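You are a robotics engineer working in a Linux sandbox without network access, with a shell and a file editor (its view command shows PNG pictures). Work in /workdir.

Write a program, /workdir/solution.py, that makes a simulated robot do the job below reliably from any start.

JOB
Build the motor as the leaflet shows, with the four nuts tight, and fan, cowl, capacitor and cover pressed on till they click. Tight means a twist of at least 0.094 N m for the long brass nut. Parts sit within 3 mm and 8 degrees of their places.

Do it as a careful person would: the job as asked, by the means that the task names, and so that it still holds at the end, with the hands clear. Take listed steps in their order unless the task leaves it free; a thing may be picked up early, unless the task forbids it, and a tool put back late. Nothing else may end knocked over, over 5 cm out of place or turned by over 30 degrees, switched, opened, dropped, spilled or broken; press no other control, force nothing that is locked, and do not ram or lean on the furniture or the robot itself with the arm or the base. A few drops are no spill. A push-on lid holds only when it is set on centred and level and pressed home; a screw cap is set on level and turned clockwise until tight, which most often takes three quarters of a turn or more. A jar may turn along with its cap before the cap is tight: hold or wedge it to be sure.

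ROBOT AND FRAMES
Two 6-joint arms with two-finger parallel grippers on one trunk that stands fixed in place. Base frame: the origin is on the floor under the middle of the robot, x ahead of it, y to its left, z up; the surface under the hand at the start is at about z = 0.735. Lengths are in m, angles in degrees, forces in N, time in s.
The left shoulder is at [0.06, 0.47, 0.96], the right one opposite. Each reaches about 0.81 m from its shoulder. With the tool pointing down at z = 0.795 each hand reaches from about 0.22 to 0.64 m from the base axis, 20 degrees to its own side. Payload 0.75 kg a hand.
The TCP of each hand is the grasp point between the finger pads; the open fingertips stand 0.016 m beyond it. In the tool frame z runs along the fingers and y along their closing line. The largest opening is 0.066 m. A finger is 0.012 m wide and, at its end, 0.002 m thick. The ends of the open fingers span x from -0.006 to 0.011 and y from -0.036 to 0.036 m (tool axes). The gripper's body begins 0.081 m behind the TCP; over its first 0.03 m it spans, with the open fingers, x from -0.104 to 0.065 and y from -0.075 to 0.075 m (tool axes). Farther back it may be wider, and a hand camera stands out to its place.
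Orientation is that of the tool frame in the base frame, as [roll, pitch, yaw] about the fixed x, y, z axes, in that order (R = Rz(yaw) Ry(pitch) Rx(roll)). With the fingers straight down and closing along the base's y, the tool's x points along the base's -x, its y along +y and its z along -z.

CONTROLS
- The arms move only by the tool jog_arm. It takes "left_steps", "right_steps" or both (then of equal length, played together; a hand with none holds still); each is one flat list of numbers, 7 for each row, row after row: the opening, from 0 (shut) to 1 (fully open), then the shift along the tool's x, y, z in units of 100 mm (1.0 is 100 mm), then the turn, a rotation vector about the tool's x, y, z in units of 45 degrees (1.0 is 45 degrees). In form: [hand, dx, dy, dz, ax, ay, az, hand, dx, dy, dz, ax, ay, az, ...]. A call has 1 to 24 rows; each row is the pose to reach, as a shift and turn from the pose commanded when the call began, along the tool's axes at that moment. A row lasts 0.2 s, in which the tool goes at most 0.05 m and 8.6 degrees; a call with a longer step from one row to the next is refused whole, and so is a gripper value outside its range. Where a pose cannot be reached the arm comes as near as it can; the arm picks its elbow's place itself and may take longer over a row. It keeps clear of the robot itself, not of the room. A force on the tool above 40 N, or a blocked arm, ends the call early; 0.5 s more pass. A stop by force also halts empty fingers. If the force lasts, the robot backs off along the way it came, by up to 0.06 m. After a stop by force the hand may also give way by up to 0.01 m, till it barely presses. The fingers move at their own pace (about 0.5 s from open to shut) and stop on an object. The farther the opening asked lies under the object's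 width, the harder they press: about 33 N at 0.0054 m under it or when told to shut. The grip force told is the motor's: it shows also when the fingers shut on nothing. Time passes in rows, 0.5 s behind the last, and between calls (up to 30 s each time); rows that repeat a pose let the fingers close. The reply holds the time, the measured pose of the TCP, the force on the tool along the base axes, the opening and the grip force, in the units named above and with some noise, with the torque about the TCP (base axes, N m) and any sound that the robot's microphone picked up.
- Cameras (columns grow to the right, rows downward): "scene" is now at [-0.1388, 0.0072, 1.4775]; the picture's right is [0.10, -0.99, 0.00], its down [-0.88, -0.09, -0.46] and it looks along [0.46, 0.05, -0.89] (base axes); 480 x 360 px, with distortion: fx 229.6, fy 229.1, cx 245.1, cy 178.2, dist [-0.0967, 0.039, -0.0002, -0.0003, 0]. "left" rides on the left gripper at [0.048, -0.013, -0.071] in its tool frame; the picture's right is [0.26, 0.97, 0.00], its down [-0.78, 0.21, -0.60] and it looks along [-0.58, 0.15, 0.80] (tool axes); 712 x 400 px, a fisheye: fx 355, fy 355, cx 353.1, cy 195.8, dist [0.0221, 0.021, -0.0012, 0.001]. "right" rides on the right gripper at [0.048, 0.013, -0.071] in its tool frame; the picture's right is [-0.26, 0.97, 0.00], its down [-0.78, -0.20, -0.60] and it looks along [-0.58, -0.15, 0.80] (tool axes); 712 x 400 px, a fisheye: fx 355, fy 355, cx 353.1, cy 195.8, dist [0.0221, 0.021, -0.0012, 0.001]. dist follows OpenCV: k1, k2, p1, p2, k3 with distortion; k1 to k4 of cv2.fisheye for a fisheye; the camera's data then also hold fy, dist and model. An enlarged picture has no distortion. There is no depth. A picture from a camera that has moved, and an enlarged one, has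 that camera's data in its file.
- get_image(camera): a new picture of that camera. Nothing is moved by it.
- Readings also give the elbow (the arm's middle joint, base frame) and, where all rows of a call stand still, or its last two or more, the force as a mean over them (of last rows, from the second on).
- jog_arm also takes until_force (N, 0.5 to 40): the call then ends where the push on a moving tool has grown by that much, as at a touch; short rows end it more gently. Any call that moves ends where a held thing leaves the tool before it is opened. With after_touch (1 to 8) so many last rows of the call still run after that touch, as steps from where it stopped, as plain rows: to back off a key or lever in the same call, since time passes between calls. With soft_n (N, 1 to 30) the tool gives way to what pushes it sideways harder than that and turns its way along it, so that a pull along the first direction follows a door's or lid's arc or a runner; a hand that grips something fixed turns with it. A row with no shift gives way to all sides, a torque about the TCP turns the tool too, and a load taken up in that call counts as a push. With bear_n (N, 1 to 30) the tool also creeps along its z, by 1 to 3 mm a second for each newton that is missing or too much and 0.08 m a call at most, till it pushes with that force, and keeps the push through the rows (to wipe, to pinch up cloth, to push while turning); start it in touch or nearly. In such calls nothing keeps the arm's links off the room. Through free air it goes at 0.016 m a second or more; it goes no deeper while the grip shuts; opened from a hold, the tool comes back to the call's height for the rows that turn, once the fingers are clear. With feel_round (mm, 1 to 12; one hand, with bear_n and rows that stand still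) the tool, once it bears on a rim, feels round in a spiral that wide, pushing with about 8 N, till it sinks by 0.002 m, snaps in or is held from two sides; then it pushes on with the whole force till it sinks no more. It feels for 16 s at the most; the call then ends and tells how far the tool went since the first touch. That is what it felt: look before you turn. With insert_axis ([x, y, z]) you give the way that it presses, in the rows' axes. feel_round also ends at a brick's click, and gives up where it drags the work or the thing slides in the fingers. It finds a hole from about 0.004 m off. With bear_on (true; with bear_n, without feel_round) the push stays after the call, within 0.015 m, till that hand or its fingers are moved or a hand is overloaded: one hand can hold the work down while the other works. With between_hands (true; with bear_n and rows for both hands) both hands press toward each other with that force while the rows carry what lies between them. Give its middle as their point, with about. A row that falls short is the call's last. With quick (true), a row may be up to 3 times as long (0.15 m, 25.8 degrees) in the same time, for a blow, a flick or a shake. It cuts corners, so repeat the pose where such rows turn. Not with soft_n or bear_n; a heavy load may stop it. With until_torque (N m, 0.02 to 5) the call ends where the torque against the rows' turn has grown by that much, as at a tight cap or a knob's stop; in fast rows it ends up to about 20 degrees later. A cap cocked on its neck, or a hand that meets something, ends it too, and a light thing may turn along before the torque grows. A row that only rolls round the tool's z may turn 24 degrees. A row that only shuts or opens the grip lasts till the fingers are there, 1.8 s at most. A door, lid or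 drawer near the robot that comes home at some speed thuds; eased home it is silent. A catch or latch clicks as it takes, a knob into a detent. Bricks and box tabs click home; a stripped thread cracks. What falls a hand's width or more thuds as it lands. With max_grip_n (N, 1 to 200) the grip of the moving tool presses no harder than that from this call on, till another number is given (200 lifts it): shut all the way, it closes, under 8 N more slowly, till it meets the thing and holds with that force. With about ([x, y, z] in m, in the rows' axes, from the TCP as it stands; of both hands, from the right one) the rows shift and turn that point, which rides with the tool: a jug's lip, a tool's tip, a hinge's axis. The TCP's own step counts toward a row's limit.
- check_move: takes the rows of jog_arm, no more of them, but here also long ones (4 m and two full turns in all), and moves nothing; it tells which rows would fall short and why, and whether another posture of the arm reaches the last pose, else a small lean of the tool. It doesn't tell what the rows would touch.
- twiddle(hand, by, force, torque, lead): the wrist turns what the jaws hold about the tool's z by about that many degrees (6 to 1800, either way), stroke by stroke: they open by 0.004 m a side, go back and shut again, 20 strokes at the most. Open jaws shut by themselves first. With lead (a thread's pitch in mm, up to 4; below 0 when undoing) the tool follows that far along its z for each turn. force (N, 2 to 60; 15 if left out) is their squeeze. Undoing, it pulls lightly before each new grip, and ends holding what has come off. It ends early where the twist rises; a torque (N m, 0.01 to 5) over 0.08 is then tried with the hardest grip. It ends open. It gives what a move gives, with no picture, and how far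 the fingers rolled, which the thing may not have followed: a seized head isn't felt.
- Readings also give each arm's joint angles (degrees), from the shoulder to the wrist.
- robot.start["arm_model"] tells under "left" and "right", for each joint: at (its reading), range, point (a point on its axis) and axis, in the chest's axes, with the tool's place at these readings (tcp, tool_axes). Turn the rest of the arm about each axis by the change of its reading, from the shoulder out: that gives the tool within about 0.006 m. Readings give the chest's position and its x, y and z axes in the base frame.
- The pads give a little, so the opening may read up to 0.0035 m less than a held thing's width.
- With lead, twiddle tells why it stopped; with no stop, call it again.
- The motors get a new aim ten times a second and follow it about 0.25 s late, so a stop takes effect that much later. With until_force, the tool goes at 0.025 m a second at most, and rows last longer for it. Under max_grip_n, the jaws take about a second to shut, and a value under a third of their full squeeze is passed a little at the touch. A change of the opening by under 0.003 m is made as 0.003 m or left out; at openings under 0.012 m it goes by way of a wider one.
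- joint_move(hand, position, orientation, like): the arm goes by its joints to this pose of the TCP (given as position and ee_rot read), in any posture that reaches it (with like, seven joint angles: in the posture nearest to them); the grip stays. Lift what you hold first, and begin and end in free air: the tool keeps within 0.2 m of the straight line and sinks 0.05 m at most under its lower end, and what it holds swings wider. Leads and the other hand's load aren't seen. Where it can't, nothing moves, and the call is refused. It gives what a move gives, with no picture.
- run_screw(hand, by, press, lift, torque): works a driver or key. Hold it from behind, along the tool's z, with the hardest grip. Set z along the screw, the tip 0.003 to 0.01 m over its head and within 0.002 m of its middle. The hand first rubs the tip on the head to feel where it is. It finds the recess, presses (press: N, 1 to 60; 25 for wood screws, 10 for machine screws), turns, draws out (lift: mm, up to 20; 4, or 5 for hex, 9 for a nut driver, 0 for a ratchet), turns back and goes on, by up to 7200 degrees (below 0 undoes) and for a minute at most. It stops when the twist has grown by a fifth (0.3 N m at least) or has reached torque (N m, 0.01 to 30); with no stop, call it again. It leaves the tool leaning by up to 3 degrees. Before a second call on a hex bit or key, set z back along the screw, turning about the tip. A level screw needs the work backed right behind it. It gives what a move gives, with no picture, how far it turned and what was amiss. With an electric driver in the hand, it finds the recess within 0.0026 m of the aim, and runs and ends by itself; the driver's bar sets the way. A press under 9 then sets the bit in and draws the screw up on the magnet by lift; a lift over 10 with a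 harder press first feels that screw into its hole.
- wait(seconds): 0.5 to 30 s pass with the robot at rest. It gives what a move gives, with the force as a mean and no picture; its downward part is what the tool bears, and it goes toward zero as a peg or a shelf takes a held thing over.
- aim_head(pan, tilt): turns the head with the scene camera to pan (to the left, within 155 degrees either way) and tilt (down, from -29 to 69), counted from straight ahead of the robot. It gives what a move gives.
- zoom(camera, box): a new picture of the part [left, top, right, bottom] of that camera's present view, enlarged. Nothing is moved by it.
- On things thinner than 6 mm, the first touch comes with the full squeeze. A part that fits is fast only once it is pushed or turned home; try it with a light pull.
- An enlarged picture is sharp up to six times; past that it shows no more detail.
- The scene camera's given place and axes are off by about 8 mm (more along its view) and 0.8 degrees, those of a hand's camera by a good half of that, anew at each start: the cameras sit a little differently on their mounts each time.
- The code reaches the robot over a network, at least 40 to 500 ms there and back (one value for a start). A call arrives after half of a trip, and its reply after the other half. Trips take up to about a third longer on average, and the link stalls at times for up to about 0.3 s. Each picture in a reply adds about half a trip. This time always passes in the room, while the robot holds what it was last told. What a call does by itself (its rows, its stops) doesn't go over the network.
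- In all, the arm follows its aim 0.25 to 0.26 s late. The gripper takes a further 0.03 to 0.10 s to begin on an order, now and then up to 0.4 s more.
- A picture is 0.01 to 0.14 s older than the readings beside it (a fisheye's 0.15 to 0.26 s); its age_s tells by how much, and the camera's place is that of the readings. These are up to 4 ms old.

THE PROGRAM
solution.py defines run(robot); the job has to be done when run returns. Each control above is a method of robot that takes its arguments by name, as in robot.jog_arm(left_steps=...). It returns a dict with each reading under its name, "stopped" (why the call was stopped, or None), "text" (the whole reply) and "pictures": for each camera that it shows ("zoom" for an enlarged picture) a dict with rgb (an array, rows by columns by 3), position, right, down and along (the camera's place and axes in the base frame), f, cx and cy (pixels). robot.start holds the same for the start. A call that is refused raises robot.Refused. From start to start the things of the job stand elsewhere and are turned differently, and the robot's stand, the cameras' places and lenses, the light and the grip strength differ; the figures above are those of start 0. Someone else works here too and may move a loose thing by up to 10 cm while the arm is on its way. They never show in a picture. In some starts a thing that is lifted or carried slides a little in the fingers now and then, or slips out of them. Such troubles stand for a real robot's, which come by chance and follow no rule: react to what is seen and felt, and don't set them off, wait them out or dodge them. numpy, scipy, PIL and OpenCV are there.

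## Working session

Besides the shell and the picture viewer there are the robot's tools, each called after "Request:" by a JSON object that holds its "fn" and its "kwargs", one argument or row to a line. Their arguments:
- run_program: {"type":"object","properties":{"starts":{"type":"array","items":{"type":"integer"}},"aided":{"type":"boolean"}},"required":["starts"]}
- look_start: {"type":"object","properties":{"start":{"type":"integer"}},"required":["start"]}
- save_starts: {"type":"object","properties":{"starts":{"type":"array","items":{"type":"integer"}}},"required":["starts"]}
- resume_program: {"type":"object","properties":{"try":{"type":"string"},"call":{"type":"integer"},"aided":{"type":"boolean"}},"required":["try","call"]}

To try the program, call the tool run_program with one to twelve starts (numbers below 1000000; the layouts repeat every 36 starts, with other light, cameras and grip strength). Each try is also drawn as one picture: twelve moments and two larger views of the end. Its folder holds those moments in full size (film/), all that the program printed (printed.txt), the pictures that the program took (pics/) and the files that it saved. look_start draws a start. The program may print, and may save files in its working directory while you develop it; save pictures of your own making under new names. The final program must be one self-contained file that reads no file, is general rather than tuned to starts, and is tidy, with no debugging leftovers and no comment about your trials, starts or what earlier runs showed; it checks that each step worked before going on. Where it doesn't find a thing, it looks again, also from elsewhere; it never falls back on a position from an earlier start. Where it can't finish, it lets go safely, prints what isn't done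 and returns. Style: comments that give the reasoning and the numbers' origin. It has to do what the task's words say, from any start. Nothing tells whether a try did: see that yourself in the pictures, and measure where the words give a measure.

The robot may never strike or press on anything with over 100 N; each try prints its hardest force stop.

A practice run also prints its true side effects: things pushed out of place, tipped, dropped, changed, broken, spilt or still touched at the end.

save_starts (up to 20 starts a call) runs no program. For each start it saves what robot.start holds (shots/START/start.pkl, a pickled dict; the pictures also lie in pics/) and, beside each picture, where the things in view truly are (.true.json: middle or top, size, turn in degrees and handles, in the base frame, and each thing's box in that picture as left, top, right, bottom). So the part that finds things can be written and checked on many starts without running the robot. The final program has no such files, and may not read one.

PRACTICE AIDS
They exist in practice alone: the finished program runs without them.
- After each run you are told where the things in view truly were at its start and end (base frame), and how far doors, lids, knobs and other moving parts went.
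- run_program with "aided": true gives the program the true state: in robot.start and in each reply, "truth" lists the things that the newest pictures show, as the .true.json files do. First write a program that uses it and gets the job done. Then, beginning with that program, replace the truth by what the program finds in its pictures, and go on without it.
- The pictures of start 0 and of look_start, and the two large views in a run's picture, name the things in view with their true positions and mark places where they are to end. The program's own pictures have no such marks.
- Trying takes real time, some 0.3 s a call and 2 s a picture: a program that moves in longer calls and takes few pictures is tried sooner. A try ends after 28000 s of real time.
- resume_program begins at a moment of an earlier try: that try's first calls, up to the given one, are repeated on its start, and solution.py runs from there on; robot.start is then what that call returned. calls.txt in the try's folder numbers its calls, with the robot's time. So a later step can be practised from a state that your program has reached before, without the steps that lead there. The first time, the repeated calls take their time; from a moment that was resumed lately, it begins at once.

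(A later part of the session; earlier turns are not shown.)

```bash
cd /workdir && cat src/m9_a_fit.py src/m9_b_job.py
```

```text
# ---------------------------------------------------------------- taking parts up and putting them in

HOVER = 28 * MM  # how far above its work a hand waits and looks


class Fitter(Workshop):
    """Takes parts up and puts them in. A hand's `plan` tells how it holds its load and where that is to go."""

    def inspect(self, arm, part, T=None):
        """Look at a part; if there is room, from just where the tool will go in to take it at T."""
        roomy = T is not None and self.bench.room(apply(backed(T, LOOK_FROM), hand_points(arm.JAWS))) > 8 * MM
        q = arm.posture(backed(T, LOOK_FROM)) if roomy else viewpoint(self.bench, arm, part)
        if q is None:
            raise Trouble(f"the {arm.side} hand cannot look at the {part.kind.name}")
        self.park(self.other(arm))
        self.shape_hand(arm, arm.JAWS)
        self.move(arm, q)
        self.locate(arm, part)

    def grip(self, plan, T, way):
        """Close the hand on a part, with the tool at T, coming from the direction `way`."""
        arm, part, grasp = plan.arm, plan.part, plan.grasp
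        # While the jaws shut, the hand creeps on by about a millimetre.
        arm.close_in(shifted(T, 0.9 * MM * way), grasp.pad, way, 1.1 * MM, depth_counts=1)
        if 0 < grasp.height < 1 * MM:  # for a thin ring on the tray, the fingertips have to be right down
            arm.bear(grasp.pad, 2)
        arm.set_jaws(0, max_grip_n=part.kind.squeeze)
        print("   grip", d6(difference(inverse(T) @ arm.tool, np.eye(4))), "width %.1f force %.1f" % (arm.width / MM, arm.reading("finger_force")))  # DEV
        if abs(arm.width - grasp.width) > 4 * MM:
            raise Trouble(f"the fingers missed the {part.kind.name}")
        slip = inverse(arm.tool) @ T
        slip[1, 3] -= apply(slip, grasp.pad)[1]  # the jaws centre it between them
        arm.load, arm.plan, arm.held, arm.gripped = part, plan, slip @ inverse(grasp.tool), arm.width

    def take(self, plan):
        arm, grasp = plan.arm, plan.grasp
        T = plan.pick
        way = UP if plan.from_above else -T[:3, 2]
        self.park(self.other(arm))
        self.shape_hand(arm, grasp.wide)
        if np.linalg.norm(apply(arm.tool, grasp.pad) - apply(T, grasp.pad) - 40 * MM * way) > 15 * MM or arm.tool[:3, 1] @ T[:3, 1] < 0.98:
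            self.move(arm, arm.posture(shifted(T, 30 * MM * way)))
        self.grip(plan, T, way)
        T = arm.tool
        if plan.drag.any():
            arm.glide(shifted(T, 12 * MM * UP), 6 * MM)
            arm.glide(shifted(T, plan.drag + 15 * MM * UP), 10 * MM)
        arm.glide(shifted(T, plan.drag + 30 * MM * UP), 6 * MM, hold=1)

    def sight_load(self, plan, at_motor=True):
        """Measure how the load sits in the fingers; returns how far that is from what was thought."""
        arm, part, kind = plan.arm, plan.part, plan.part.kind
        expected = part.pose = arm.tool @ arm.held
        views, doubt = self.views_of(part, self.eyes if at_motor else [arm], at_motor), spread(1.5, 1.5, 2, 2)
        slid = [seek(view, kind.shape, [expected], 7 * MM, 0.6 * MM, level=False)[0] for view in views]
        T, agree = self.measure(part, views, doubt, [expected] + slid)
        if agree < 0.6:  # it may have swung about the line between the pads
            pad = arm.tool @ pose(plan.grasp.pad)
            swung = [pad @ pose(R=rot_y(a * DEG)) @ inverse(pad) @ expected for a in range(-45, 46, 5)]
            T, agree = self.measure(part, views, doubt, [T] + [seek(view, kind.shape, swung, 10 * MM, 0.6 * MM, level=False)[0] for view in views])
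        if agree > 0.35:
            part.pose, arm.held = T, inverse(arm.tool) @ T
        plan.grasp = copy.copy(plan.grasp)
        plan.grasp.tool = inverse(arm.held)
        return departure(kind, part.pose, expected)

    def plan_load(self, arm, goal, afresh=False):
        """Where to take the load, as it truly sits in the fingers: where it was to go if possible, else to a free spot."""
        old, part = arm.plan, arm.load
        moved = self.sight_load(old, at_motor=False)

        def plan_to(target):
            return plan_placing(self.bench, arm, part, old.grasp, target)

        plan = Plan(np.inf) if afresh else plan_to(old.goal) or (old if moved < 3 * MM else Plan(np.inf))
        for onward in (goal if goal and goal.kind is part.kind else None, None):
            plan = plan or plan_via_spot(self.bench, self.arms, part, onward, plan_to)
        arm.plan = plan or plan_putting_down(self.bench, arm, old.grasp)
        return arm.plan

    def fetch(self, goal, afresh):
        """Get a part for a goal into a hand in such a way that it can be put there; returns the plan for that.

        With `afresh`, a part that is already held is set down and taken anew.
        """
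        seen, good_enough = [], 8
        for _ in range(16):
            for arm in self.arms:
                if arm.load:
                    plan = self.plan_load(arm, goal, afresh)
                    print("  carry", describe(plan))  # DEV
                    if plan.goal is goal:
                        return plan
                    self.set_aside(plan)
                    seen, good_enough = [], good_enough + 4
            parts, afresh = self.bench.loose(goal.kind), False
            plan = (plan_job(self.bench, self.arms, [part for part, _ in seen[-1:] if part in parts], goal, good_enough)
                    or plan_job(self.bench, self.arms, parts, goal, good_enough))
            if plan: print("  plan t=%.0f" % self.link.readings["time_s"], describe(plan))  # DEV
            unseen = [part for part in parts if all(part is not other for other, _ in seen)]
            if (plan.part, plan.arm) in seen:
                self.take(plan)
            elif plan:
                self.inspect(plan.arm, plan.part, None if plan.from_above else plan.pick)
                seen.append((plan.part, plan.arm))
            elif unseen:  # that there is no grasp may be due to a badly known pose
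                seen.append((unseen[0], self.by_reach(unseen[0].middle)[0]))
                self.inspect(*seen[-1][::-1])
            else:
                break
        raise Trouble(f"no {goal.kind.name} is to be {'had' if self.bench.loose(goal.kind) else 'seen'}")

    def height(self, plan):
        """The height of the part's foot, going by the hand."""
        return (apply(plan.arm.tool, plan.grasp.pad) - apply(plan.tool(0), plan.grasp.pad))[2]

    def sink(self, plan, T, floor):
        """Go straight down from T, where a fine approach has ended, till the part's foot is at the height `floor` or
        the hand is held up; returns whether it got there."""
        arm = plan.arm
        top = now = self.height(plan)
        gone, free = 0.0, arm.borne
        while now - floor > 0.6 * MM:
            # The arm gives about 1 mm for 1.7 N, so 6 mm at a time cannot build up much force unnoticed.
            step = np.clip(now - floor + 0.5 * MM, 2 * MM, 6 * MM)
            arm.run_along(T, -UP, np.linspace(gone, gone + step, 4) / MM)
            gone, before, now = gone + step, now, self.height(plan)
            print("    sink", apply(inverse(self.bench.base) @ arm.tool @ inverse(plan.grasp.tool), np.zeros(3)) / MM, "short %.1f" % ((gone - top + now) / MM), arm.reading("contact_force"))  # DEV
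            free = min(free, arm.borne)
            if before - now > 0.6 * step:
                top = now + gone
            elif gone - (top - now) > (3 if arm.borne > free + 4 else 6.5) * MM:
                return False
        return True

    def let_go(self, plan):
        arm = plan.arm
        arm.load = None
        arm.set_jaws(plan.grasp.loose)
        self.link.call("wait", seconds=0.5)
        arm.glide(shifted(arm.tool, 25 * MM * UP), 6 * MM, hold=1)

    def set_aside(self, plan):
        arm, spot = plan.arm, plan.goal
        self.park(self.other(arm))
        self.move(arm, arm.posture(plan.tool(spot.clear)))
        self.sight_load(plan, at_motor=False)
        T = plan.tool(4 * MM)
        arm.close_in(T, plan.grasp.pad, within=3 * MM)
        self.sink(plan, T, -2 * MM)
        arm.bear(plan.grasp.pad, 0)
        plan.part.pose = spot.rest(plan.R)
        self.let_go(plan)

    def bring(self, plan, z, sweep=0.0):
        """Take the hand to a little above where it has its part at the height z, and the other hand's camera to watch."""
        arm, part, goal = plan.arm, plan.part, plan.goal
        above = plan.tool(max(goal.clear, z + HOVER))
        q = arm.posture(above)
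        if self.meets_other(arm, q) or self.meets_other(arm, arm.posture(plan.tool(z, sweep))):
            self.park(self.other(arm))
        self.move(arm, q)
        self.track_motor(arm)
        if goal.clear > z + HOVER + 8 * MM:
            arm.glide(plan.tool(z + HOVER), 8 * MM)
        if arm.load:
            part.pose = goal.pose(z, plan.R)
        self.watch(arm, part, [plan.tool(z), plan.tool(z, sweep), plan.tool(goal.home, sweep / 2), above])

    def lean_of(self, goal):
        """How far the top of the part at a goal stands beside its place."""
        if goal is None or self.gap(goal) is None:
            return np.zeros(3)
        return (apply(goal.part.pose, goal.kind.height * UP) - goal.pose(0)[:3, 3]) * [1, 1, 0]

    def lower(self, plan):
        """Lower the load into its place, as far as it goes without force."""
        arm, part, goal = plan.arm, plan.part, plan.goal
        # If it is held up again and again, the aim is tried a little to each side.
        nudges = [np.array([x, y, 0]) * MM for x, y in ((0, 0), (0, 0), (1, 0), (-1, 0), (0, 1), (0, -1))]
        attitude, slid = plan.tool(0)[:3, :3], self.sight_load(plan)
        aim = self.lean_of(goal.onto)
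        for attempt in range(9):
            if slid > 4 * MM or np.linalg.norm(rot_vector(plan.tool(0)[:3, :3] @ attitude.T)) > 6 * DEG:
                raise Trouble(f"the {part.kind.name} has shifted in the fingers")
            T = shifted(plan.tool(max(goal.entry + 2.5 * MM, goal.release)), aim + nudges[0])
            arm.close_in(T, arm.held[:3, 3])
            slid = self.sight_load(plan)
            if np.linalg.norm((part.pose[:3, 3] - goal.pose(0)[:3, 3] - aim - nudges[0])[:2]) > goal.within + 0.15 * attempt * MM:
                continue
            down = self.sink(plan, T, goal.release)
            if part.kind is WASHER:  # it gives way in the fingers so easily that only the cameras can tell
                self.sight_load(plan)
                down = False
            if self.height(plan) < goal.caught or down:
                if goal.release == goal.home or not down:
                    arm.bear(plan.grasp.pad, 0)
                return
            arm.glide(plan.tool(goal.entry + HOVER), 6 * MM)
            nudges, slid, aim = nudges[1:] + nudges[:1], self.sight_load(plan), self.lean_of(goal.onto)
        raise Trouble(f"the {part.kind.name} does not go in")

    def insert(self, plan):
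        part, goal = plan.part, plan.goal
        self.bring(plan, goal.entry)
        self.link.clicked = False
        try:
            self.lower(plan)
        except Trouble as trouble:
            if plan.arm.load:
                raise
            print(trouble)  # right over its place, so it may well have fallen in
        part.pose = goal.pose(np.clip(self.height(plan), goal.home, max(goal.entry, goal.release)), plan.R)
        goal.part, goal.plan, part.fitted = part, plan, True
        self.let_go(plan)

    def gap(self, goal):
        """How far the part that has been let go at a goal stands above its place; None if it is not seen there."""
        part, kind, before = goal.part, goal.kind, goal.part.pose
        if not self.eyes:
            self.gather_round(part)
        R, top = rot_z(yaw_of(inverse(goal.site) @ before)), max(before[2, 3], goal.home) + 3 * MM
        guesses = [goal.pose(z, R @ rot_z(spin)) for z in np.linspace(goal.home, top, 2 + int((top - goal.home) / (2.5 * MM)))
                   for spin in (turns(kind, 2.5 * MM) if kind in (NUT, FAN) else [0])]
        part.pose = goal.pose((before[2, 3] + goal.home) / 2)
        views = self.views_of(part, self.eyes)
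        part.pose = goal.pose(before[2, 3] if kind is NUT else goal.home)
        T, agree = self.measure(part, views, spread(0.6, 2, 3, 8), guesses)
        # The shield's bare lug looks half like a washer.
        there = (agree > (0.6 if kind is WASHER else 0.48) and np.linalg.norm((T - goal.pose(0))[:2, 3]) < 3.5 * MM
                 and T[2, 3] > goal.home - 1.5 * MM)
        part.pose = T if there else before
        return T[2, 3] - goal.home + kind.radius * max(0, tilt_of(T) - 2 * DEG) if there else None

    def reach_for(self, goal, grasp_at, sweep=0.0):
        """Bring an empty hand to above the part that stands at a goal; returns the plan."""
        z = max(goal.part.pose[2, 3], goal.home)
        for heights in ([z, goal.home], [z]):
            plans = [plan_touch(self.bench, [arm], goal, grasp_at, heights, sweep) for arm in self.arms]
            plan = min(plans, key=lambda plan: plan.cost - 0.5 * (plan.arm in self.eyes[:1]))
            if plan:
                print("  touch t=%.0f" % self.link.readings["time_s"], describe(plan))  # DEV
                self.shape_hand(plan.arm, plan.grasp.loose)
                self.bring(plan, z, sweep)
                return plan
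        raise Trouble(f"no hand can get at the {goal.kind.name} on the motor")

    def tamp(self, goal, width, most):
        """Press on a part's top with the fingertips, harder and harder, up to `most` newtons or a click."""
        plan = self.reach_for(goal, lambda lean: Tamp(goal.kind, lean, width))
        arm, pad, force = plan.arm, plan.grasp.pad, 6.0
        T = plan.tool(max(goal.part.pose[2, 3], goal.home) + 3.5 * MM)
        arm.close_in(T, pad, within=0.9 * MM)
        self.sink(plan, T, goal.home - 1 * MM)
        for _ in range(9):
            arm.bear(pad, force)
            print("    press %.0f" % force, (apply(arm.tool, pad) - apply(plan.tool(goal.home), pad)) / MM, arm.reading("contact_force"))  # DEV
            astray = self.height(plan) < goal.home - 3 * MM or np.linalg.norm((apply(arm.tool, pad) - apply(T, pad))[:2]) > 5 * MM
            if self.link.clicked or astray or arm.borne > most - 1.5:
                break
            force = min(force + np.clip(most - arm.borne, 2, 6), most + 5)
        arm.bear(pad, 0)
        arm.glide(shifted(arm.tool, 25 * MM * UP), 6 * MM, hold=1)
        self.shape_hand(arm, max(width, 30 * MM))

    def strayed(self, goal):
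        """Does a part that is not seen at its goal turn up somewhere on the bench?"""
        part, missing = goal.part, self.bench.missing(goal.kind)
        self.bench.parts.remove(part)
        try:
            self.survey()
        finally:
            if self.bench.missing(goal.kind) > missing:
                self.bench.parts.append(part)
            else:
                goal.part = None
        return goal.part is None

    def seat(self, goal):
        """See to it that the part which has been let go at a goal is home."""
        # Push fits go home under 24 N at most, and the force reading is off by some newtons; the others only slide.
        presses = list(zip(itertools.cycle(goal.tamps), (31, 35) if goal.clicks else (12, 20)))
        while not (goal.clicks and self.link.clicked):
            gap = self.gap(goal)
            if not goal.clicks and gap is not None and gap < goal.slack:
                break
            if presses:
                width, force = presses.pop(0)
                self.tamp(goal, width * MM, force)
            elif gap is None and self.strayed(goal):
                raise Trouble(f"the {goal.kind.name} has not stayed in its place")
            elif goal.clicks or (gap or 0) > 2.6 * MM:
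                goal.stuck = True
                raise Trouble(f"the {goal.kind.name} is stuck short of its place")
            else:
                break
        for done in filter(None, (goal, goal.onto)):
            z = done.part.pose[2, 3] if done.kind is NUT else done.home
            done.part.pose = done.pose(z, done.plan.R if done.fold else rot_z(yaw_of(inverse(done.site) @ done.part.pose)))

    def extract(self, goal):
        """Take a stuck part out again, the way that it went in."""
        plan, part = goal.plan, goal.part
        arm, z, goal.stuck = plan.arm, part.pose[2, 3], False
        self.shape_hand(arm, plan.grasp.loose)
        self.bring(plan, z)
        self.grip(plan, plan.tool(z), UP)
        arm.load, free = None, arm.borne
        arm.glide(shifted(arm.tool, 6 * MM * UP), 2 * MM)
        if free - arm.borne > part.kind.weight + 8:
            arm.bear(plan.grasp.pad, 0)
            raise Trouble(f"the {goal.kind.name} does not come out with a light pull")
        arm.load, goal.part, part.fitted = part, None, False
        arm.glide(plan.tool(goal.entry + HOVER), 4 * MM)

    def free_hands(self):
        for arm in self.arms:
            if not arm.load and arm.opening == 0:
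                arm.set_jaws(arm.width + 6 * MM)
                self.link.call("wait", seconds=0.5)
            self.withdraw(arm, self.bulk(arm))

    def persist(self, work):
        """Do a piece of work; after a mishap get the hands clear, look at the bench and try again."""
        for attempt in range(8):
            try:
                if attempt:
                    self.free_hands()
                    if attempt % 2 == 0 or not any(arm.load for arm in self.arms):
                        self.survey()
                return work(attempt)
            except Trouble as trouble:
                print(f"{trouble}; trying again")
                last = trouble
        raise last

    def put_in(self, goal, attempt):
        if goal.stuck:
            self.extract(goal)
        if goal.part is None:
            self.insert(self.fetch(goal, afresh=attempt % 3 == 2))
        self.seat(goal)

    def stand_down(self):
        """Set down what is held, and draw both hands back."""
        self.free_hands()
        for arm in self.arms:
            if arm.load:
                self.set_aside(self.plan_load(arm, None, afresh=True))
        for arm in self.eyes[::-1] + self.arms:
            self.park(arm)
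# ---------------------------------------------------------------- the nuts

FLAT = 60 * DEG
LEAD = 1 * MM / 6  # what a nut sinks for each flat: the M6 thread has a pitch of 1 mm


class Mechanic(Fitter):
    """Also runs the nuts down, a flat at a time: over the motor a hand has to lean, so its wrist cannot spin them."""

    def stroke(self, plan, z, sinks, steps):
        """Take a new grip on the nut at the height z and turn it on, while the hand `sinks`; returns whether it resisted.

        A nut that resists wedges the jaws apart. For that its corners need the grip force (about 33 N) times a flat's
        length (7.45 mm): some 0.25 N m, well over the 0.094 N m that are asked for. The turn is made in several
        `steps`, so that it stops there: once past the corners, the jaws would twist the nut back.
        """
        arm = plan.arm
        path = [arm.posture(plan.tool(z - sinks * min(1, 3 * share), share * FLAT)) for share in np.linspace(0, 1, 9)]
        back = arm.aims_for(path[:plan.turned][::-1] or path[:1], path[plan.turned])
        aims = [arm.aim] + back + back[-1:] * 2
        arm.drive(aims, [plan.grasp.loose / arm.JAWS] * (len(aims) - 1) + [0], max_grip_n=NUT.squeeze)
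        narrowest, plan.turned = arm.width, 0
        if not 10 * MM < narrowest < 16 * MM:
            raise Trouble("the fingers missed the nut")
        widths = [narrowest]  # DEV
        for aims in np.array_split(arm.aims_for(path[1:], path[0]), steps):
            arm.drive(aims)
            plan.turned += len(aims)
            widths.append(arm.width)  # DEV
            if arm.width > narrowest + 0.45 * MM:
                break
            narrowest = min(narrowest, arm.width)
        print("    stroke z %.1f" % (z / MM), np.array(widths) / MM, (apply(arm.tool, plan.grasp.pad) - apply(plan.tool(z), plan.grasp.pad)) / MM, arm.reading("contact_force"), arm.reading("ft_torque"))  # DEV
        return arm.width > narrowest + 0.45 * MM

    def nut_height(self, goal, expected):
        """The height of a nut's foot as the cameras see it, or else as expected."""
        goal.part.pose = goal.pose(expected, rot_z(yaw_of(inverse(goal.site) @ goal.part.pose)))
        return expected if self.gap(goal) is None else goal.part.pose[2, 3]

    def run_down(self, goal, snug=False):
        """Turn a nut till it is tight, or if only `snug` till it is nearly down; returns how many strokes that took."""
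        def wrench(lean):
            grasp = Grasp(NUT, 0, lean, 12.9 * MM, 0, NUT.grip)
            grasp.loose = grasp.width + 8 * MM  # the corners pass with 3 mm to spare on each side
            return grasp

        plan = self.reach_for(goal, wrench, FLAT)
        z, strokes, stalled = self.nut_height(goal, goal.part.pose[2, 3]), 0, 0
        plan.arm.close_in(plan.tool(z), plan.grasp.pad, within=0.8 * MM)
        tight = False
        while not tight and not (snug and z < goal.home + 0.75 * MM):
            near = z < goal.home + 1.1 * MM and not snug
            count = 8 if near else int(np.clip(round((z - goal.home - (0.6 if snug else 0.9) * MM) / LEAD), 1, 12))
            start = z
            for _ in range(count):
                # Till the thread has caught, the hand bears on it with a few newtons.
                starting = z > goal.home + 4 * MM and (stalled or strokes < 4)
                tight = self.stroke(plan, z, 2 * MM if starting else LEAD, 4 if near or stalled else 1)
                strokes, z = strokes + 1, max(z - LEAD, goal.home)
                if tight:
                    break
            seen = self.nut_height(goal, z)
            stalled = stalled + 1 if near or seen > z + 0.6 * (start - z) + 0.3 * MM else 0
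            z = seen if stalled else (z + seen) / 2
            goal.part.pose[2, 3] = z
            if z > goal.home + 2.6 * MM and (stalled > 1 or stalled and tight):
                goal.stuck = True
                raise Trouble("a nut does not run down its rod")
            tight &= z < goal.home + 2.6 * MM
            if stalled > 3 and not tight:
                raise Trouble("a nut does not get tight")
        self.let_go(plan)
        return strokes

    def screw_on(self, goal, attempt, snug=False):
        if goal.stuck or goal.part is None or attempt:
            self.put_in(goal, attempt)
        return self.run_down(goal, snug)

    def fit_nuts(self, goals):
        """Fit the four nuts, crosswise.

        A nut that is tightened alone tips the end shield over the stator's rim. So the first one waits just above its
        washer till the opposite one is tight. Then all are gone over, till four in a row no longer turn.
        """
        first, opposite, *others = goals
        self.persist(lambda attempt: self.screw_on(first, attempt, snug=True))
        firm = 0
        for goal in [opposite, first, *others] * 4:
            strokes = self.persist(lambda attempt: self.screw_on(goal, attempt))
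            print("nut done in", strokes, "strokes t=%.0f" % self.link.readings["time_s"])  # DEV
            firm = firm + 1 if strokes <= 1 else 1
            if firm == 4:
                break


# ---------------------------------------------------------------- the job

def leaflet(site):
    """The leaflet's steps after the base, each as its name and its goals. The heights follow from the parts' sizes."""
    rods = [rectangle(ROD, ROD, 0)[k][:2] for k in (0, 2, 1, 3)]
    rotor = Goal(site, ROTOR, (0, 0), 147, 59, 17.3, 17.3, caught=45, slack=2.5, tamps=[0])
    return [
        ("wave spring", [Goal(site, SPRING, (0, 0), 147, 53, 56.5, 41.9, slack=3, tamps=[17])]),
        ("lower bearing", [Goal(site, BEARING, (0, 0), 147, 51.2, 48, 43.3, tamps=[15])]),
        ("stator", [Goal(site, STATOR, (0, 0), 147, 46.75, 41.65, 41.65, slack=2.2, tamps=[55])]),
        ("rotor", [rotor]),
        ("upper bearing", [Goal(site, BEARING, (0, 0), 172, 144, 103.3, 103.3, tamps=[15], onto=rotor)]),
        ("top end shield", [Goal(site, SHIELD, (0, 0), 165, 135, 103.6, 103.6, caught=124, fold=4, tamps=[30])]),
        # A held washer would catch in the thread, so it is let go as soon as the rod's tip is through it.
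        ("washers", [Goal(site, WASHER, rod, 160, 131.9, 129.8, 119.5, within=0.6, caught=131.4, slack=2, tamps=[8.5]) for rod in rods]),
        ("nuts", [Goal(site, NUT, rod, 160, 131.9, 127.6, 121.65, slack=8, tamps=[0]) for rod in rods]),
        ("slinger ring", [Goal(site, SLINGER, (0, 0), 172, 143.5, 127.4, 127.4, slack=1.5, tamps=[12.5])]),
        ("fan", [Goal(site, FAN, (0, 0), 172, 143.5, 138, 133.2, caught=142, tamps=[0], clicks=True)]),
        ("cowl", [Goal(site, COWL, (0, 0), 172, 147, 121, 119.65, tamps=[20, 55], clicks=True)]),
        ("cover", [Goal(site, COVER, BOX, 64, 34, 30, 27.6, caught=31.5, fold=2, tamps=[20], clicks=True)]),
        ("capacitor", [Goal(site, CAPACITOR, CUP, 58, 27.85, 13, 7.8, tamps=[8], clicks=True)])]


def run(robot):
    try:
        mechanic = Mechanic(robot)
    except Trouble as trouble:
        print(f"Nothing is done: {trouble}.")
        return
    steps = leaflet(mechanic.bench.base)
    try:
        mechanic.persist(lambda attempt: attempt or mechanic.survey())
        while steps:
            goals = steps[0][1]
            if goals[0].kind is NUT:
                mechanic.fit_nuts(goals)
            else:
                for goal in goals:
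                    mechanic.persist(lambda attempt: mechanic.put_in(goal, attempt))
            steps.pop(0)
    except Trouble as trouble:
        print(f"Not done: {', '.join(name for name, _ in steps)} ({trouble}).")
    try:
        mechanic.stand_down()
    except Trouble as trouble:
        print(f"The hands are not clear: {trouble}.")
```

```bash
cd /workdir && cat src/m8_look.py src/m7_setup.py
```

```text
# ---------------------------------------------------------------- moving and looking about the bench

FINE = np.array([2, 1.5, 1, 0.7, 0.5, 0.4]) * MM  # how far edges are sought, round by round
WIDE = np.r_[4 * MM, 3 * MM, FINE]
AREA = Kind("patch of the bench", Shape().ring(30, 0).ring(60, 0).ring(90, 0), None, 140, 0, 0, [])


def departure(kind, A, B):
    """How far apart a part's axis lies in two poses."""
    ends = np.outer([0, max(kind.height, kind.radius)], UP)
    return np.linalg.norm(apply(A, ends) - apply(B, ends), axis=1).max()


class Workshop:
    """Both arms and all cameras at the bench."""

    def __init__(self, robot):
        self.link = Link(robot)
        self.arms = [Arm(self.link, side) for side in ("left", "right")]
        for arm in self.arms:
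            arm.jump(rest_joints(arm.side))
        self.head = Head(self.link)
        for arm in self.arms:
            calibrate(arm, self.head.stand)
        left, right = (apply(arm.geometry.foot, SHOULDER[arm.side]) for arm in self.arms)
        R = rot_z(np.arctan2(right[0] - left[0], left[1] - right[1]))
        self.bench = Bench(pose((left + right - R @ (SHOULDER["left"] + SHOULDER["right"])) / 2, R))
        self.sought = [Part(kind, pose(np.array(at) * MM)) for kind, at in NESTS]  # parts that may be at these places
        self.doubted = set()  # kinds of part that were not where the head camera saw them
        self.looked_from = {}  # for patches of the bench, the eye's place at the last search there
        self.eyes = []  # the arms whose cameras have the work in view

    def other(self, arm):
        return self.arms[1] if arm is self.arms[0] else self.arms[0]

    def by_reach(self, point):
        return sorted(self.arms, key=lambda arm: np.linalg.norm(apply(arm.geometry.foot, SHOULDER[arm.side]) - point))

    @staticmethod
    def bulk(arm):
        """Points on a hand and its load, in the tool frame."""
        return np.vstack([hand_points(arm.width)] + ([apply(arm.held, arm.load.kind.hull)] if arm.load else []))

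    def withdraw(self, arm, points):
        """Draw a hand out of a tight spot, slowly and straight: upward, or else along its fingers."""
        start, options = arm.tool, []

        def room(shift):
            return self.bench.room(apply(shifted(start, shift), points), [arm.load])

        if room(0) > 7 * MM:
            return
        for way in (UP, unit(UP - start[:3, 2]), -start[:3, 2]):
            rooms = [room(10 * MM * way)]
            while rooms[-1] < 12 * MM and len(rooms) < 15:
                rooms.append(room(10 * MM * (len(rooms) + 1) * way))
            options.append((min(rooms), 10 * MM * len(rooms) * way))
            if min(rooms) > min(room(0), 2 * MM) - 1 * MM:
                break
        arm.glide(shifted(start, max(options, key=lambda option: option[0])[1]), 8 * MM)

    def shape_hand(self, arm, width):
        """Open or shut an empty hand, once there is room for that."""
        if abs(arm.opening * arm.JAWS - width) > 1 * MM:
            self.withdraw(arm, np.vstack([hand_points(w) for w in np.linspace(arm.width, width, 4)]))
            arm.set_jaws(width)

    def move(self, arm, q):
        self.eyes = [eye for eye in self.eyes if eye is not arm]
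        self.withdraw(arm, self.bulk(arm))
        vias = route(self.bench, arm, q, self.bulk(arm), [arm.load])
        for via in vias:
            arm.swing(via, hold=2 * (via is vias[-1]))
        if arm.load:
            arm.load.pose = arm.tool @ arm.held

    def park(self, arm):
        rest = rest_joints(arm.side)
        if np.abs(arm.q - rest).max() > 6 * DEG:
            self.move(arm, rest)
        if not arm.in_step:
            arm.jump(rest)
        if not arm.load:
            self.shape_hand(arm, arm.JAWS)

    def meets_other(self, arm, q):
        """Would the arm pass close by the other one on its way to the joint angles q?"""
        there = arm_points(self.other(arm))
        return min(apart(arm_points(arm, a), there) for a in np.linspace(arm.q, q, 8)[1:]) < 45 * MM

    def view(self, arm, at, size):
        view, other = arm.look(at, size), self.other(arm)
        view.blockers.append((hand_solids(other.width), other.tool))
        return view

    def survey(self):
        """Find the loose parts anew: with the head camera, then whatever that misses with the hands' cameras."""
        bench = self.bench
        for arm in self.arms:
            self.park(arm)
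        placed = [part for part in bench.parts if part.fitted or any(part is arm.load for arm in self.arms)]
        believed = [part for part in bench.parts if part not in placed] + self.sought
        bench.parts = list(placed)
        hints = Search(bench, self.head.views()).run(believed, 0.45)
        doubtful = [part for part in bench.parts if part not in placed and part.kind in self.doubted]
        bench.parts = [part for part in bench.parts if part not in doubtful]
        areas = [Part(AREA, pose(np.array([x, y, 0]) * MM)) for y in (330, 110, -110, -330) for x in (-100, 80)]
        lost = [part.middle for part in believed if bench.missing(part.kind) and part not in bench.parts]
        areas.sort(key=lambda area: min([np.linalg.norm(area.middle - middle) for middle in lost], default=0))
        targets = doubtful + hints + areas
        try:
            while targets and any(map(bench.missing, KIT)):
                bench.ceiling = max(kind.height for kind in KIT if bench.missing(kind))
                target = targets.pop(0)
                if target.kind is AREA:
                    targets[:0] = self.search_at(target)[:2]
                elif bench.missing(target.kind) and all(np.linalg.norm(target.middle - part.middle) > 8 * MM for part in bench.parts):
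                    self.search_at(target)
        finally:
            bench.ceiling = TABLE
            self.sought = [part for part in believed if bench.missing(part.kind) and part not in bench.parts]
        print("survey: missing", [kind.name for kind in KIT if bench.missing(kind)], [(p.kind.name[:5], (p.pose[:3, 3] / MM).round().astype(int).tolist(), round(tilt_of(p.pose) / DEG)) for p in bench.loose()])  # DEV

    def search_at(self, target):
        """Look for missing parts about a target, from another side than the last time; returns the doubtful finds."""
        patch = (target.kind, *np.round(target.middle[:2] / 0.05))
        for arm in self.by_reach(target.middle):
            q = None if arm.load else viewpoint(self.bench, arm, target, beside=self.looked_from.get(patch))
            if q is not None:
                self.park(self.other(arm))
                self.shape_hand(arm, arm.JAWS)
                self.move(arm, q)
                view = self.view(arm, target.middle, max(0.14, 2 * target.kind.size + 0.06))
                self.looked_from[patch] = view.camera[:3, 3]
                self.link.robot.note("view", camera=view.camera, tool=view.tool, width=arm.width, kind=target.kind.name, T=target.pose)  # DEV
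                print("  search", target.kind.name, target.middle / MM)  # DEV
                return Search(self.bench, [view], close=True).run([] if target.kind is AREA else [target], 0.4)
        return []

    def locate(self, arm, part):
        """Measure a loose part's pose from close by."""
        kind, before = part.kind, part.pose
        view = self.view(arm, part.middle, 2 * kind.size + 0.05)
        view.blockers += self.bench.solids([part]) + [(TRAY_SHAPE, np.eye(4))]
        self.link.robot.note("view", camera=view.camera, tool=view.tool, width=arm.width, kind=kind.name, T=before)  # DEV

        def best_of(guesses, handicap):
            fitted = [refine(view, kind, T, WIDE[1:]) for T in slide(view, kind, guesses, 14 * MM, 0.7 * MM)[:4]]
            return max([(agree - handicap, T) for T, agree in fitted], key=lambda found: found[0], default=(0, before))

        found = [best_of([before @ pose(R=rot_z(a)) for a in ([0] if lies(before) else turns(kind, 2 * MM))], 0)]
        if found[0][0] < 0.72:  # it may rest in another way than was thought, or be propped on something
            pixel = view.project(part.middle)
            found += [best_of(resting_poses(kind, view, pixel, 14 * MM, lying), 0.08) for lying in {False, kind.lies}]
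            T, agree = fit([(view, kind.shape)], found[0][1], doubt_for(kind, before, spread(4, 3, 8, 8)), WIDE)
            found.append((agree - 0.12, T))
        if max(agree for agree, _ in found) < 0.55 and not kind.lies:
            found.append(best_of(propped_poses(kind, view, view.project(part.middle)), 0.12))
        agree, T = max(found, key=lambda option: option[0])
        print("   locate", [round(a, 2) for a, _ in found], d6(difference(T, before)), "at", T[:3, 3] / MM, "tilt %.1f" % (tilt_of(T) / DEG))  # DEV
        self.link.robot.note("measure", cameras=[view.camera], kind=kind.name, T=T, agree=agree)  # DEV
        if agree < 0.42:
            self.doubted.add(kind)
            raise Trouble(f"the {kind.name} is not where it was")
        part.pose = T

    def find_motor(self, view, doubt, reaches, but=()):
        """Where a view shows the motor against where it is thought to be, and the share of its edges that agree."""
        hands = view.blockers
        view.blockers = hands + [(part.kind.shape, part.pose) for part in self.bench.parts if not part.fitted or part in but]
        found = fit([(view, self.bench.motor(but))], np.eye(4), doubt, reaches)
        view.blockers = hands
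        return found

    def track_motor(self, arm):
        view = self.view(arm, apply(self.bench.base, 60 * MM * UP), 0.22)
        X, agree = self.find_motor(view, spread(3, 0.3, 0.1, 2), WIDE)
        print("   track %.2f" % agree, d6(difference(X, np.eye(4))), "base", self.bench.base[:2, 3] / MM)  # DEV
        if agree > 0.42 and (np.linalg.norm(X[:2, 3]) > 0.8 * MM or abs(yaw_of(X)) > 0.5 * DEG):
            self.bench.shift_motor(pose(X[:3, 3] * [1, 1, 0], rot_z(yaw_of(X))))

    def watch(self, arm, part, poses):
        """Bring the free hand's camera to see a part from another side than the arm's own, clear of the arm at these poses."""
        other = self.other(arm)
        busy = np.vstack([arm_points(arm)] + [arm_points(arm, arm.geometry.joints(T)) for T in poses])
        q = viewpoint(self.bench, other, part, [(hand_solids(arm.width), poses[0])], busy, (poses[0] @ arm.eye)[:3, 3])
        if q is None or self.meets_other(other, q):
            self.park(other)
        if q is not None and np.abs(q - other.q).max() > 4 * DEG:
            self.shape_hand(other, other.JAWS)
            self.move(other, q)
        self.eyes = [arm] if q is None else [arm, other]

    def gather_round(self, part):
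        """Bring the cameras of both empty hands to a part on the motor."""
        for arm in self.by_reach(part.middle):
            q = viewpoint(self.bench, arm, part)
            if q is not None:
                self.park(self.other(arm))
                self.move(arm, q)
                self.track_motor(arm)
                return self.watch(arm, part, [arm.tool])
        raise Trouble(f"no hand can look at the {part.kind.name}")

    def views_of(self, part, eyes, at_motor=True):
        """Enlarged pictures of a part. At the motor, each camera's pose is corrected by what it shows of that."""
        views = [self.view(eye, part.middle, 2 * max(part.kind.size + 12 * MM, 32 * MM)) for eye in eyes]
        for view, eye in zip(views, eyes):
            self.link.robot.note("view", camera=view.camera, tool=view.tool, width=eye.width, kind=part.kind.name, T=part.pose)  # DEV
            if at_motor:
                X, agree = self.find_motor(view, spread(0.6, 0.6, 0.12, 0.12), FINE[1:], [part])
                crept, better = self.find_motor(view, spread(2.5, 0.6, 0.12, 1), WIDE, [part])
                print("    align %.2f %.2f" % (agree, better), (apply(X, part.middle) - part.middle) / MM, (apply(crept, part.middle) - part.middle) / MM)  # DEV
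                if max(agree, better - 0.06) > 0.5:
                    view.camera = inverse(crept if better - 0.06 > agree else X) @ view.camera
            view.blockers += self.bench.solids([part])
        return views

    def measure(self, part, views, doubt, guesses):
        """The pose that fits views best, of those near the guesses, and the share of the part's edges that agree.

        Parallel edges can mimic each other, so the pose that was expected gets the benefit of a small doubt.
        """
        kind, items = part.kind, [(view, part.kind.shape) for view in views]
        fits = [fit(items, T, doubt_for(kind, T, doubt), FINE) for T in guesses]
        T, agree = max(fits, key=lambda found: found[1] - min(0.06, 20 * departure(kind, found[0], part.pose)))
        print("   measure %.2f" % agree, d6(difference(T, part.pose)), "at", apply(inverse(self.bench.base), T[:3, 3]) / MM, "tilt %.1f" % (tilt_of(T) / DEG))  # DEV
        self.link.robot.note("measure", cameras=[v.camera for v in views], kind=kind.name, T=T, agree=agree)  # DEV
        return T, agree
# ---------------------------------------------------------------- setting up

TRAY_HEIGHT = 0.735 - TABLE  # in the robot's frame, on a table as high as the robot's description says


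class Head:
    """The head camera. It finds the motor base, and so its own place in the bench frame."""

    def __init__(self, link):
        self.link = link
        for pan, tilt, x, y in ((0, 52, 0.47, 0), (15, 50, 0.45, 0.2), (-15, 50, 0.45, -0.2), (0, 42, 0.6, 0)):
            link.call("aim_head", pan=pan, tilt=tilt)
            link.call("wait", seconds=0.5)
            self.lens, self.to_bench = View(link.picture("scene")), np.eye(4)
            if self.find_motor(np.array([x, y, TRAY_HEIGHT])):
                return
        raise Trouble("the motor base is not in sight")

    def zoom(self, at, half):
        """An enlarged picture about a point, of `half` pixels of the plain picture to each side."""
        self.lens.camera = self.to_bench @ self.lens.given
        middle = np.clip(self.lens.project(at)[0], half, np.array(self.lens.rgb.shape[1::-1]) - half)
        view = View(self.link.picture("scene", [*(middle - half), *(middle + half)]))
        view.camera = self.to_bench @ view.given
        return view

    def views(self):
        """The tray and the table round it, in eight pictures that are enlarged as far as they stay sharp."""
        return [self.zoom(np.array([x, y, 10]) * MM, 40) for x in (-100, 110) for y in (-360, -120, 120, 360)]

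    def find_motor(self, near):
        view = self.zoom(near, 62)
        guesses = [pose(near + [x, y, 0], rot_z(turn * DEG)) for x in (-0.07, 0.07) for y in (-0.12, 0, 0.12) for turn in (-4, 0, 4)]
        T, _ = seek(view, BASE, guesses, 0.1, 2 * MM)
        T, _ = fit([(view, BASE)], T, spread(10, 3, 0.5, 3), np.array([4, 3, 2, 1.5, 1]) * MM)
        self.to_bench = inverse(T)
        # The tray is nine times as wide as the base, so it fixes the camera's errors much better.
        kit = Shape().add(BASE, np.eye(4)).add(TRAY_SHAPE, np.eye(4))
        for kind, at in NESTS:
            kit.add(kind.shape, pose(np.array(at) * MM))
        X, agree = fit([(view, kit) for view in self.views()], np.eye(4), spread(20, 20, 1.5, 2),
                       np.array([12, 8, 6, 4, 3, 2, 1.5, 1, 0.8]) * MM)
        print("head %.2f" % agree)  # DEV
        self.to_bench = inverse(T @ X)
        return agree > 0.55

    @property
    def stand(self):
        """The robot's base frame in the bench frame, to about 25 mm. Any tilt of the tray is the camera's own."""
        T, eye = inverse(self.to_bench), self.lens.given[:3, 3]
        level = rot(np.cross(T[:3, 2], UP))
        return inverse(pose(eye + level @ (T[:3, 3] - eye), rot_z(yaw_of(level @ T[:3, :3]))))


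def fix_on_base(arm, view, doubt):
    """Improve the arm's geometry from a view of the motor base, which may lie `doubt` metres beside where it should."""
    sight = unit(-view.camera[:3, 3])
    guesses = [pose(sight * depth * doubt, rot(sight * roll * doubt))
               for depth in (-0.3, 0, 0.3) for roll in np.linspace(-4, 4, 3 + 2 * int(doubt / (10 * MM)))]
    T, _ = seek(view, BASE, guesses, doubt, 2 * MM, level=False)
    T, agree = fit([(view, BASE)], T, np.repeat([30 * MM, 5 * DEG], 3), np.array([6, 5, 4, 3, 2, 1.5, 1, 0.7, 0.5]) * MM)
    print("cal", arm.side, round(agree, 2), d6(difference(T, np.eye(4))))  # DEV
    if agree > 0.68:
        arm.geometry.add_fix(view.q, inverse(T) @ view.tool)


def calibrate(arm, stand):
    """Measure how the camera sits on the hand; then look at the motor base from postures that differ in every joint."""
    rest = rest_joints(arm.side)
    if not arm.find_fingers():
        arm.swing(rest + [0, 0, 0, 0, -25 * DEG, 0], hold=2)  # before another background
        if not arm.find_fingers():
            raise Trouble(f"the {arm.side} hand's camera does not make out the fingers")
    arm.geometry = Geometry(arm.side, stand)
    toward, fixes = azimuth(arm, np.zeros(3)), arm.geometry.fixes
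    for turn, lean, sight in ((0, 15, 38), (0, 38, 52), (-45, 25, 42), (45, 25, 42), (20, 0, 45), (-20, 8, 22),
                              (30, 40, 52), (-30, 40, 52), (0, 0, 30), (0, 25, 45), (-15, 15, 35)):
        R = tool_axes(toward + turn * DEG, lean * DEG)
        # The fingertips stay 45 mm above the rods, and more while it is not known where they are. The camera sees
        # the flange at `sight` degrees from straight down.
        tip = (ROD_TOP + (45 if fixes else 70)) * MM * UP
        eye = tip + R @ (arm.eye[:3, 3] - FINGERTIP)
        back = rot_z(toward + turn * DEG) @ [-(eye[2] - FLANGE_TOP * MM) * np.tan(sight * DEG), 0, 0]
        T = pose(tip - R @ FINGERTIP + back - eye * [1, 1, 0], R)
        options = [arm.geometry.joints(shifted(T, rot_z(toward) @ [-nearer * MM, 0, 0])) for nearer in range(0, 90, 10)]
        options = [q for q in options if within_limits(q)]
        if options and len(fixes) < 6:
            arm.swing(options[0], hold=2)
            fix_on_base(arm, arm.look(50 * MM * UP, 0.25 if fixes else 0.32), (55, 20, 15, 10)[min(len(fixes), 3)] * MM)
    arm.swing(rest)
    if len(fixes) < 4:
        raise Trouble(f"the {arm.side} hand's camera does not make out the motor base")
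```

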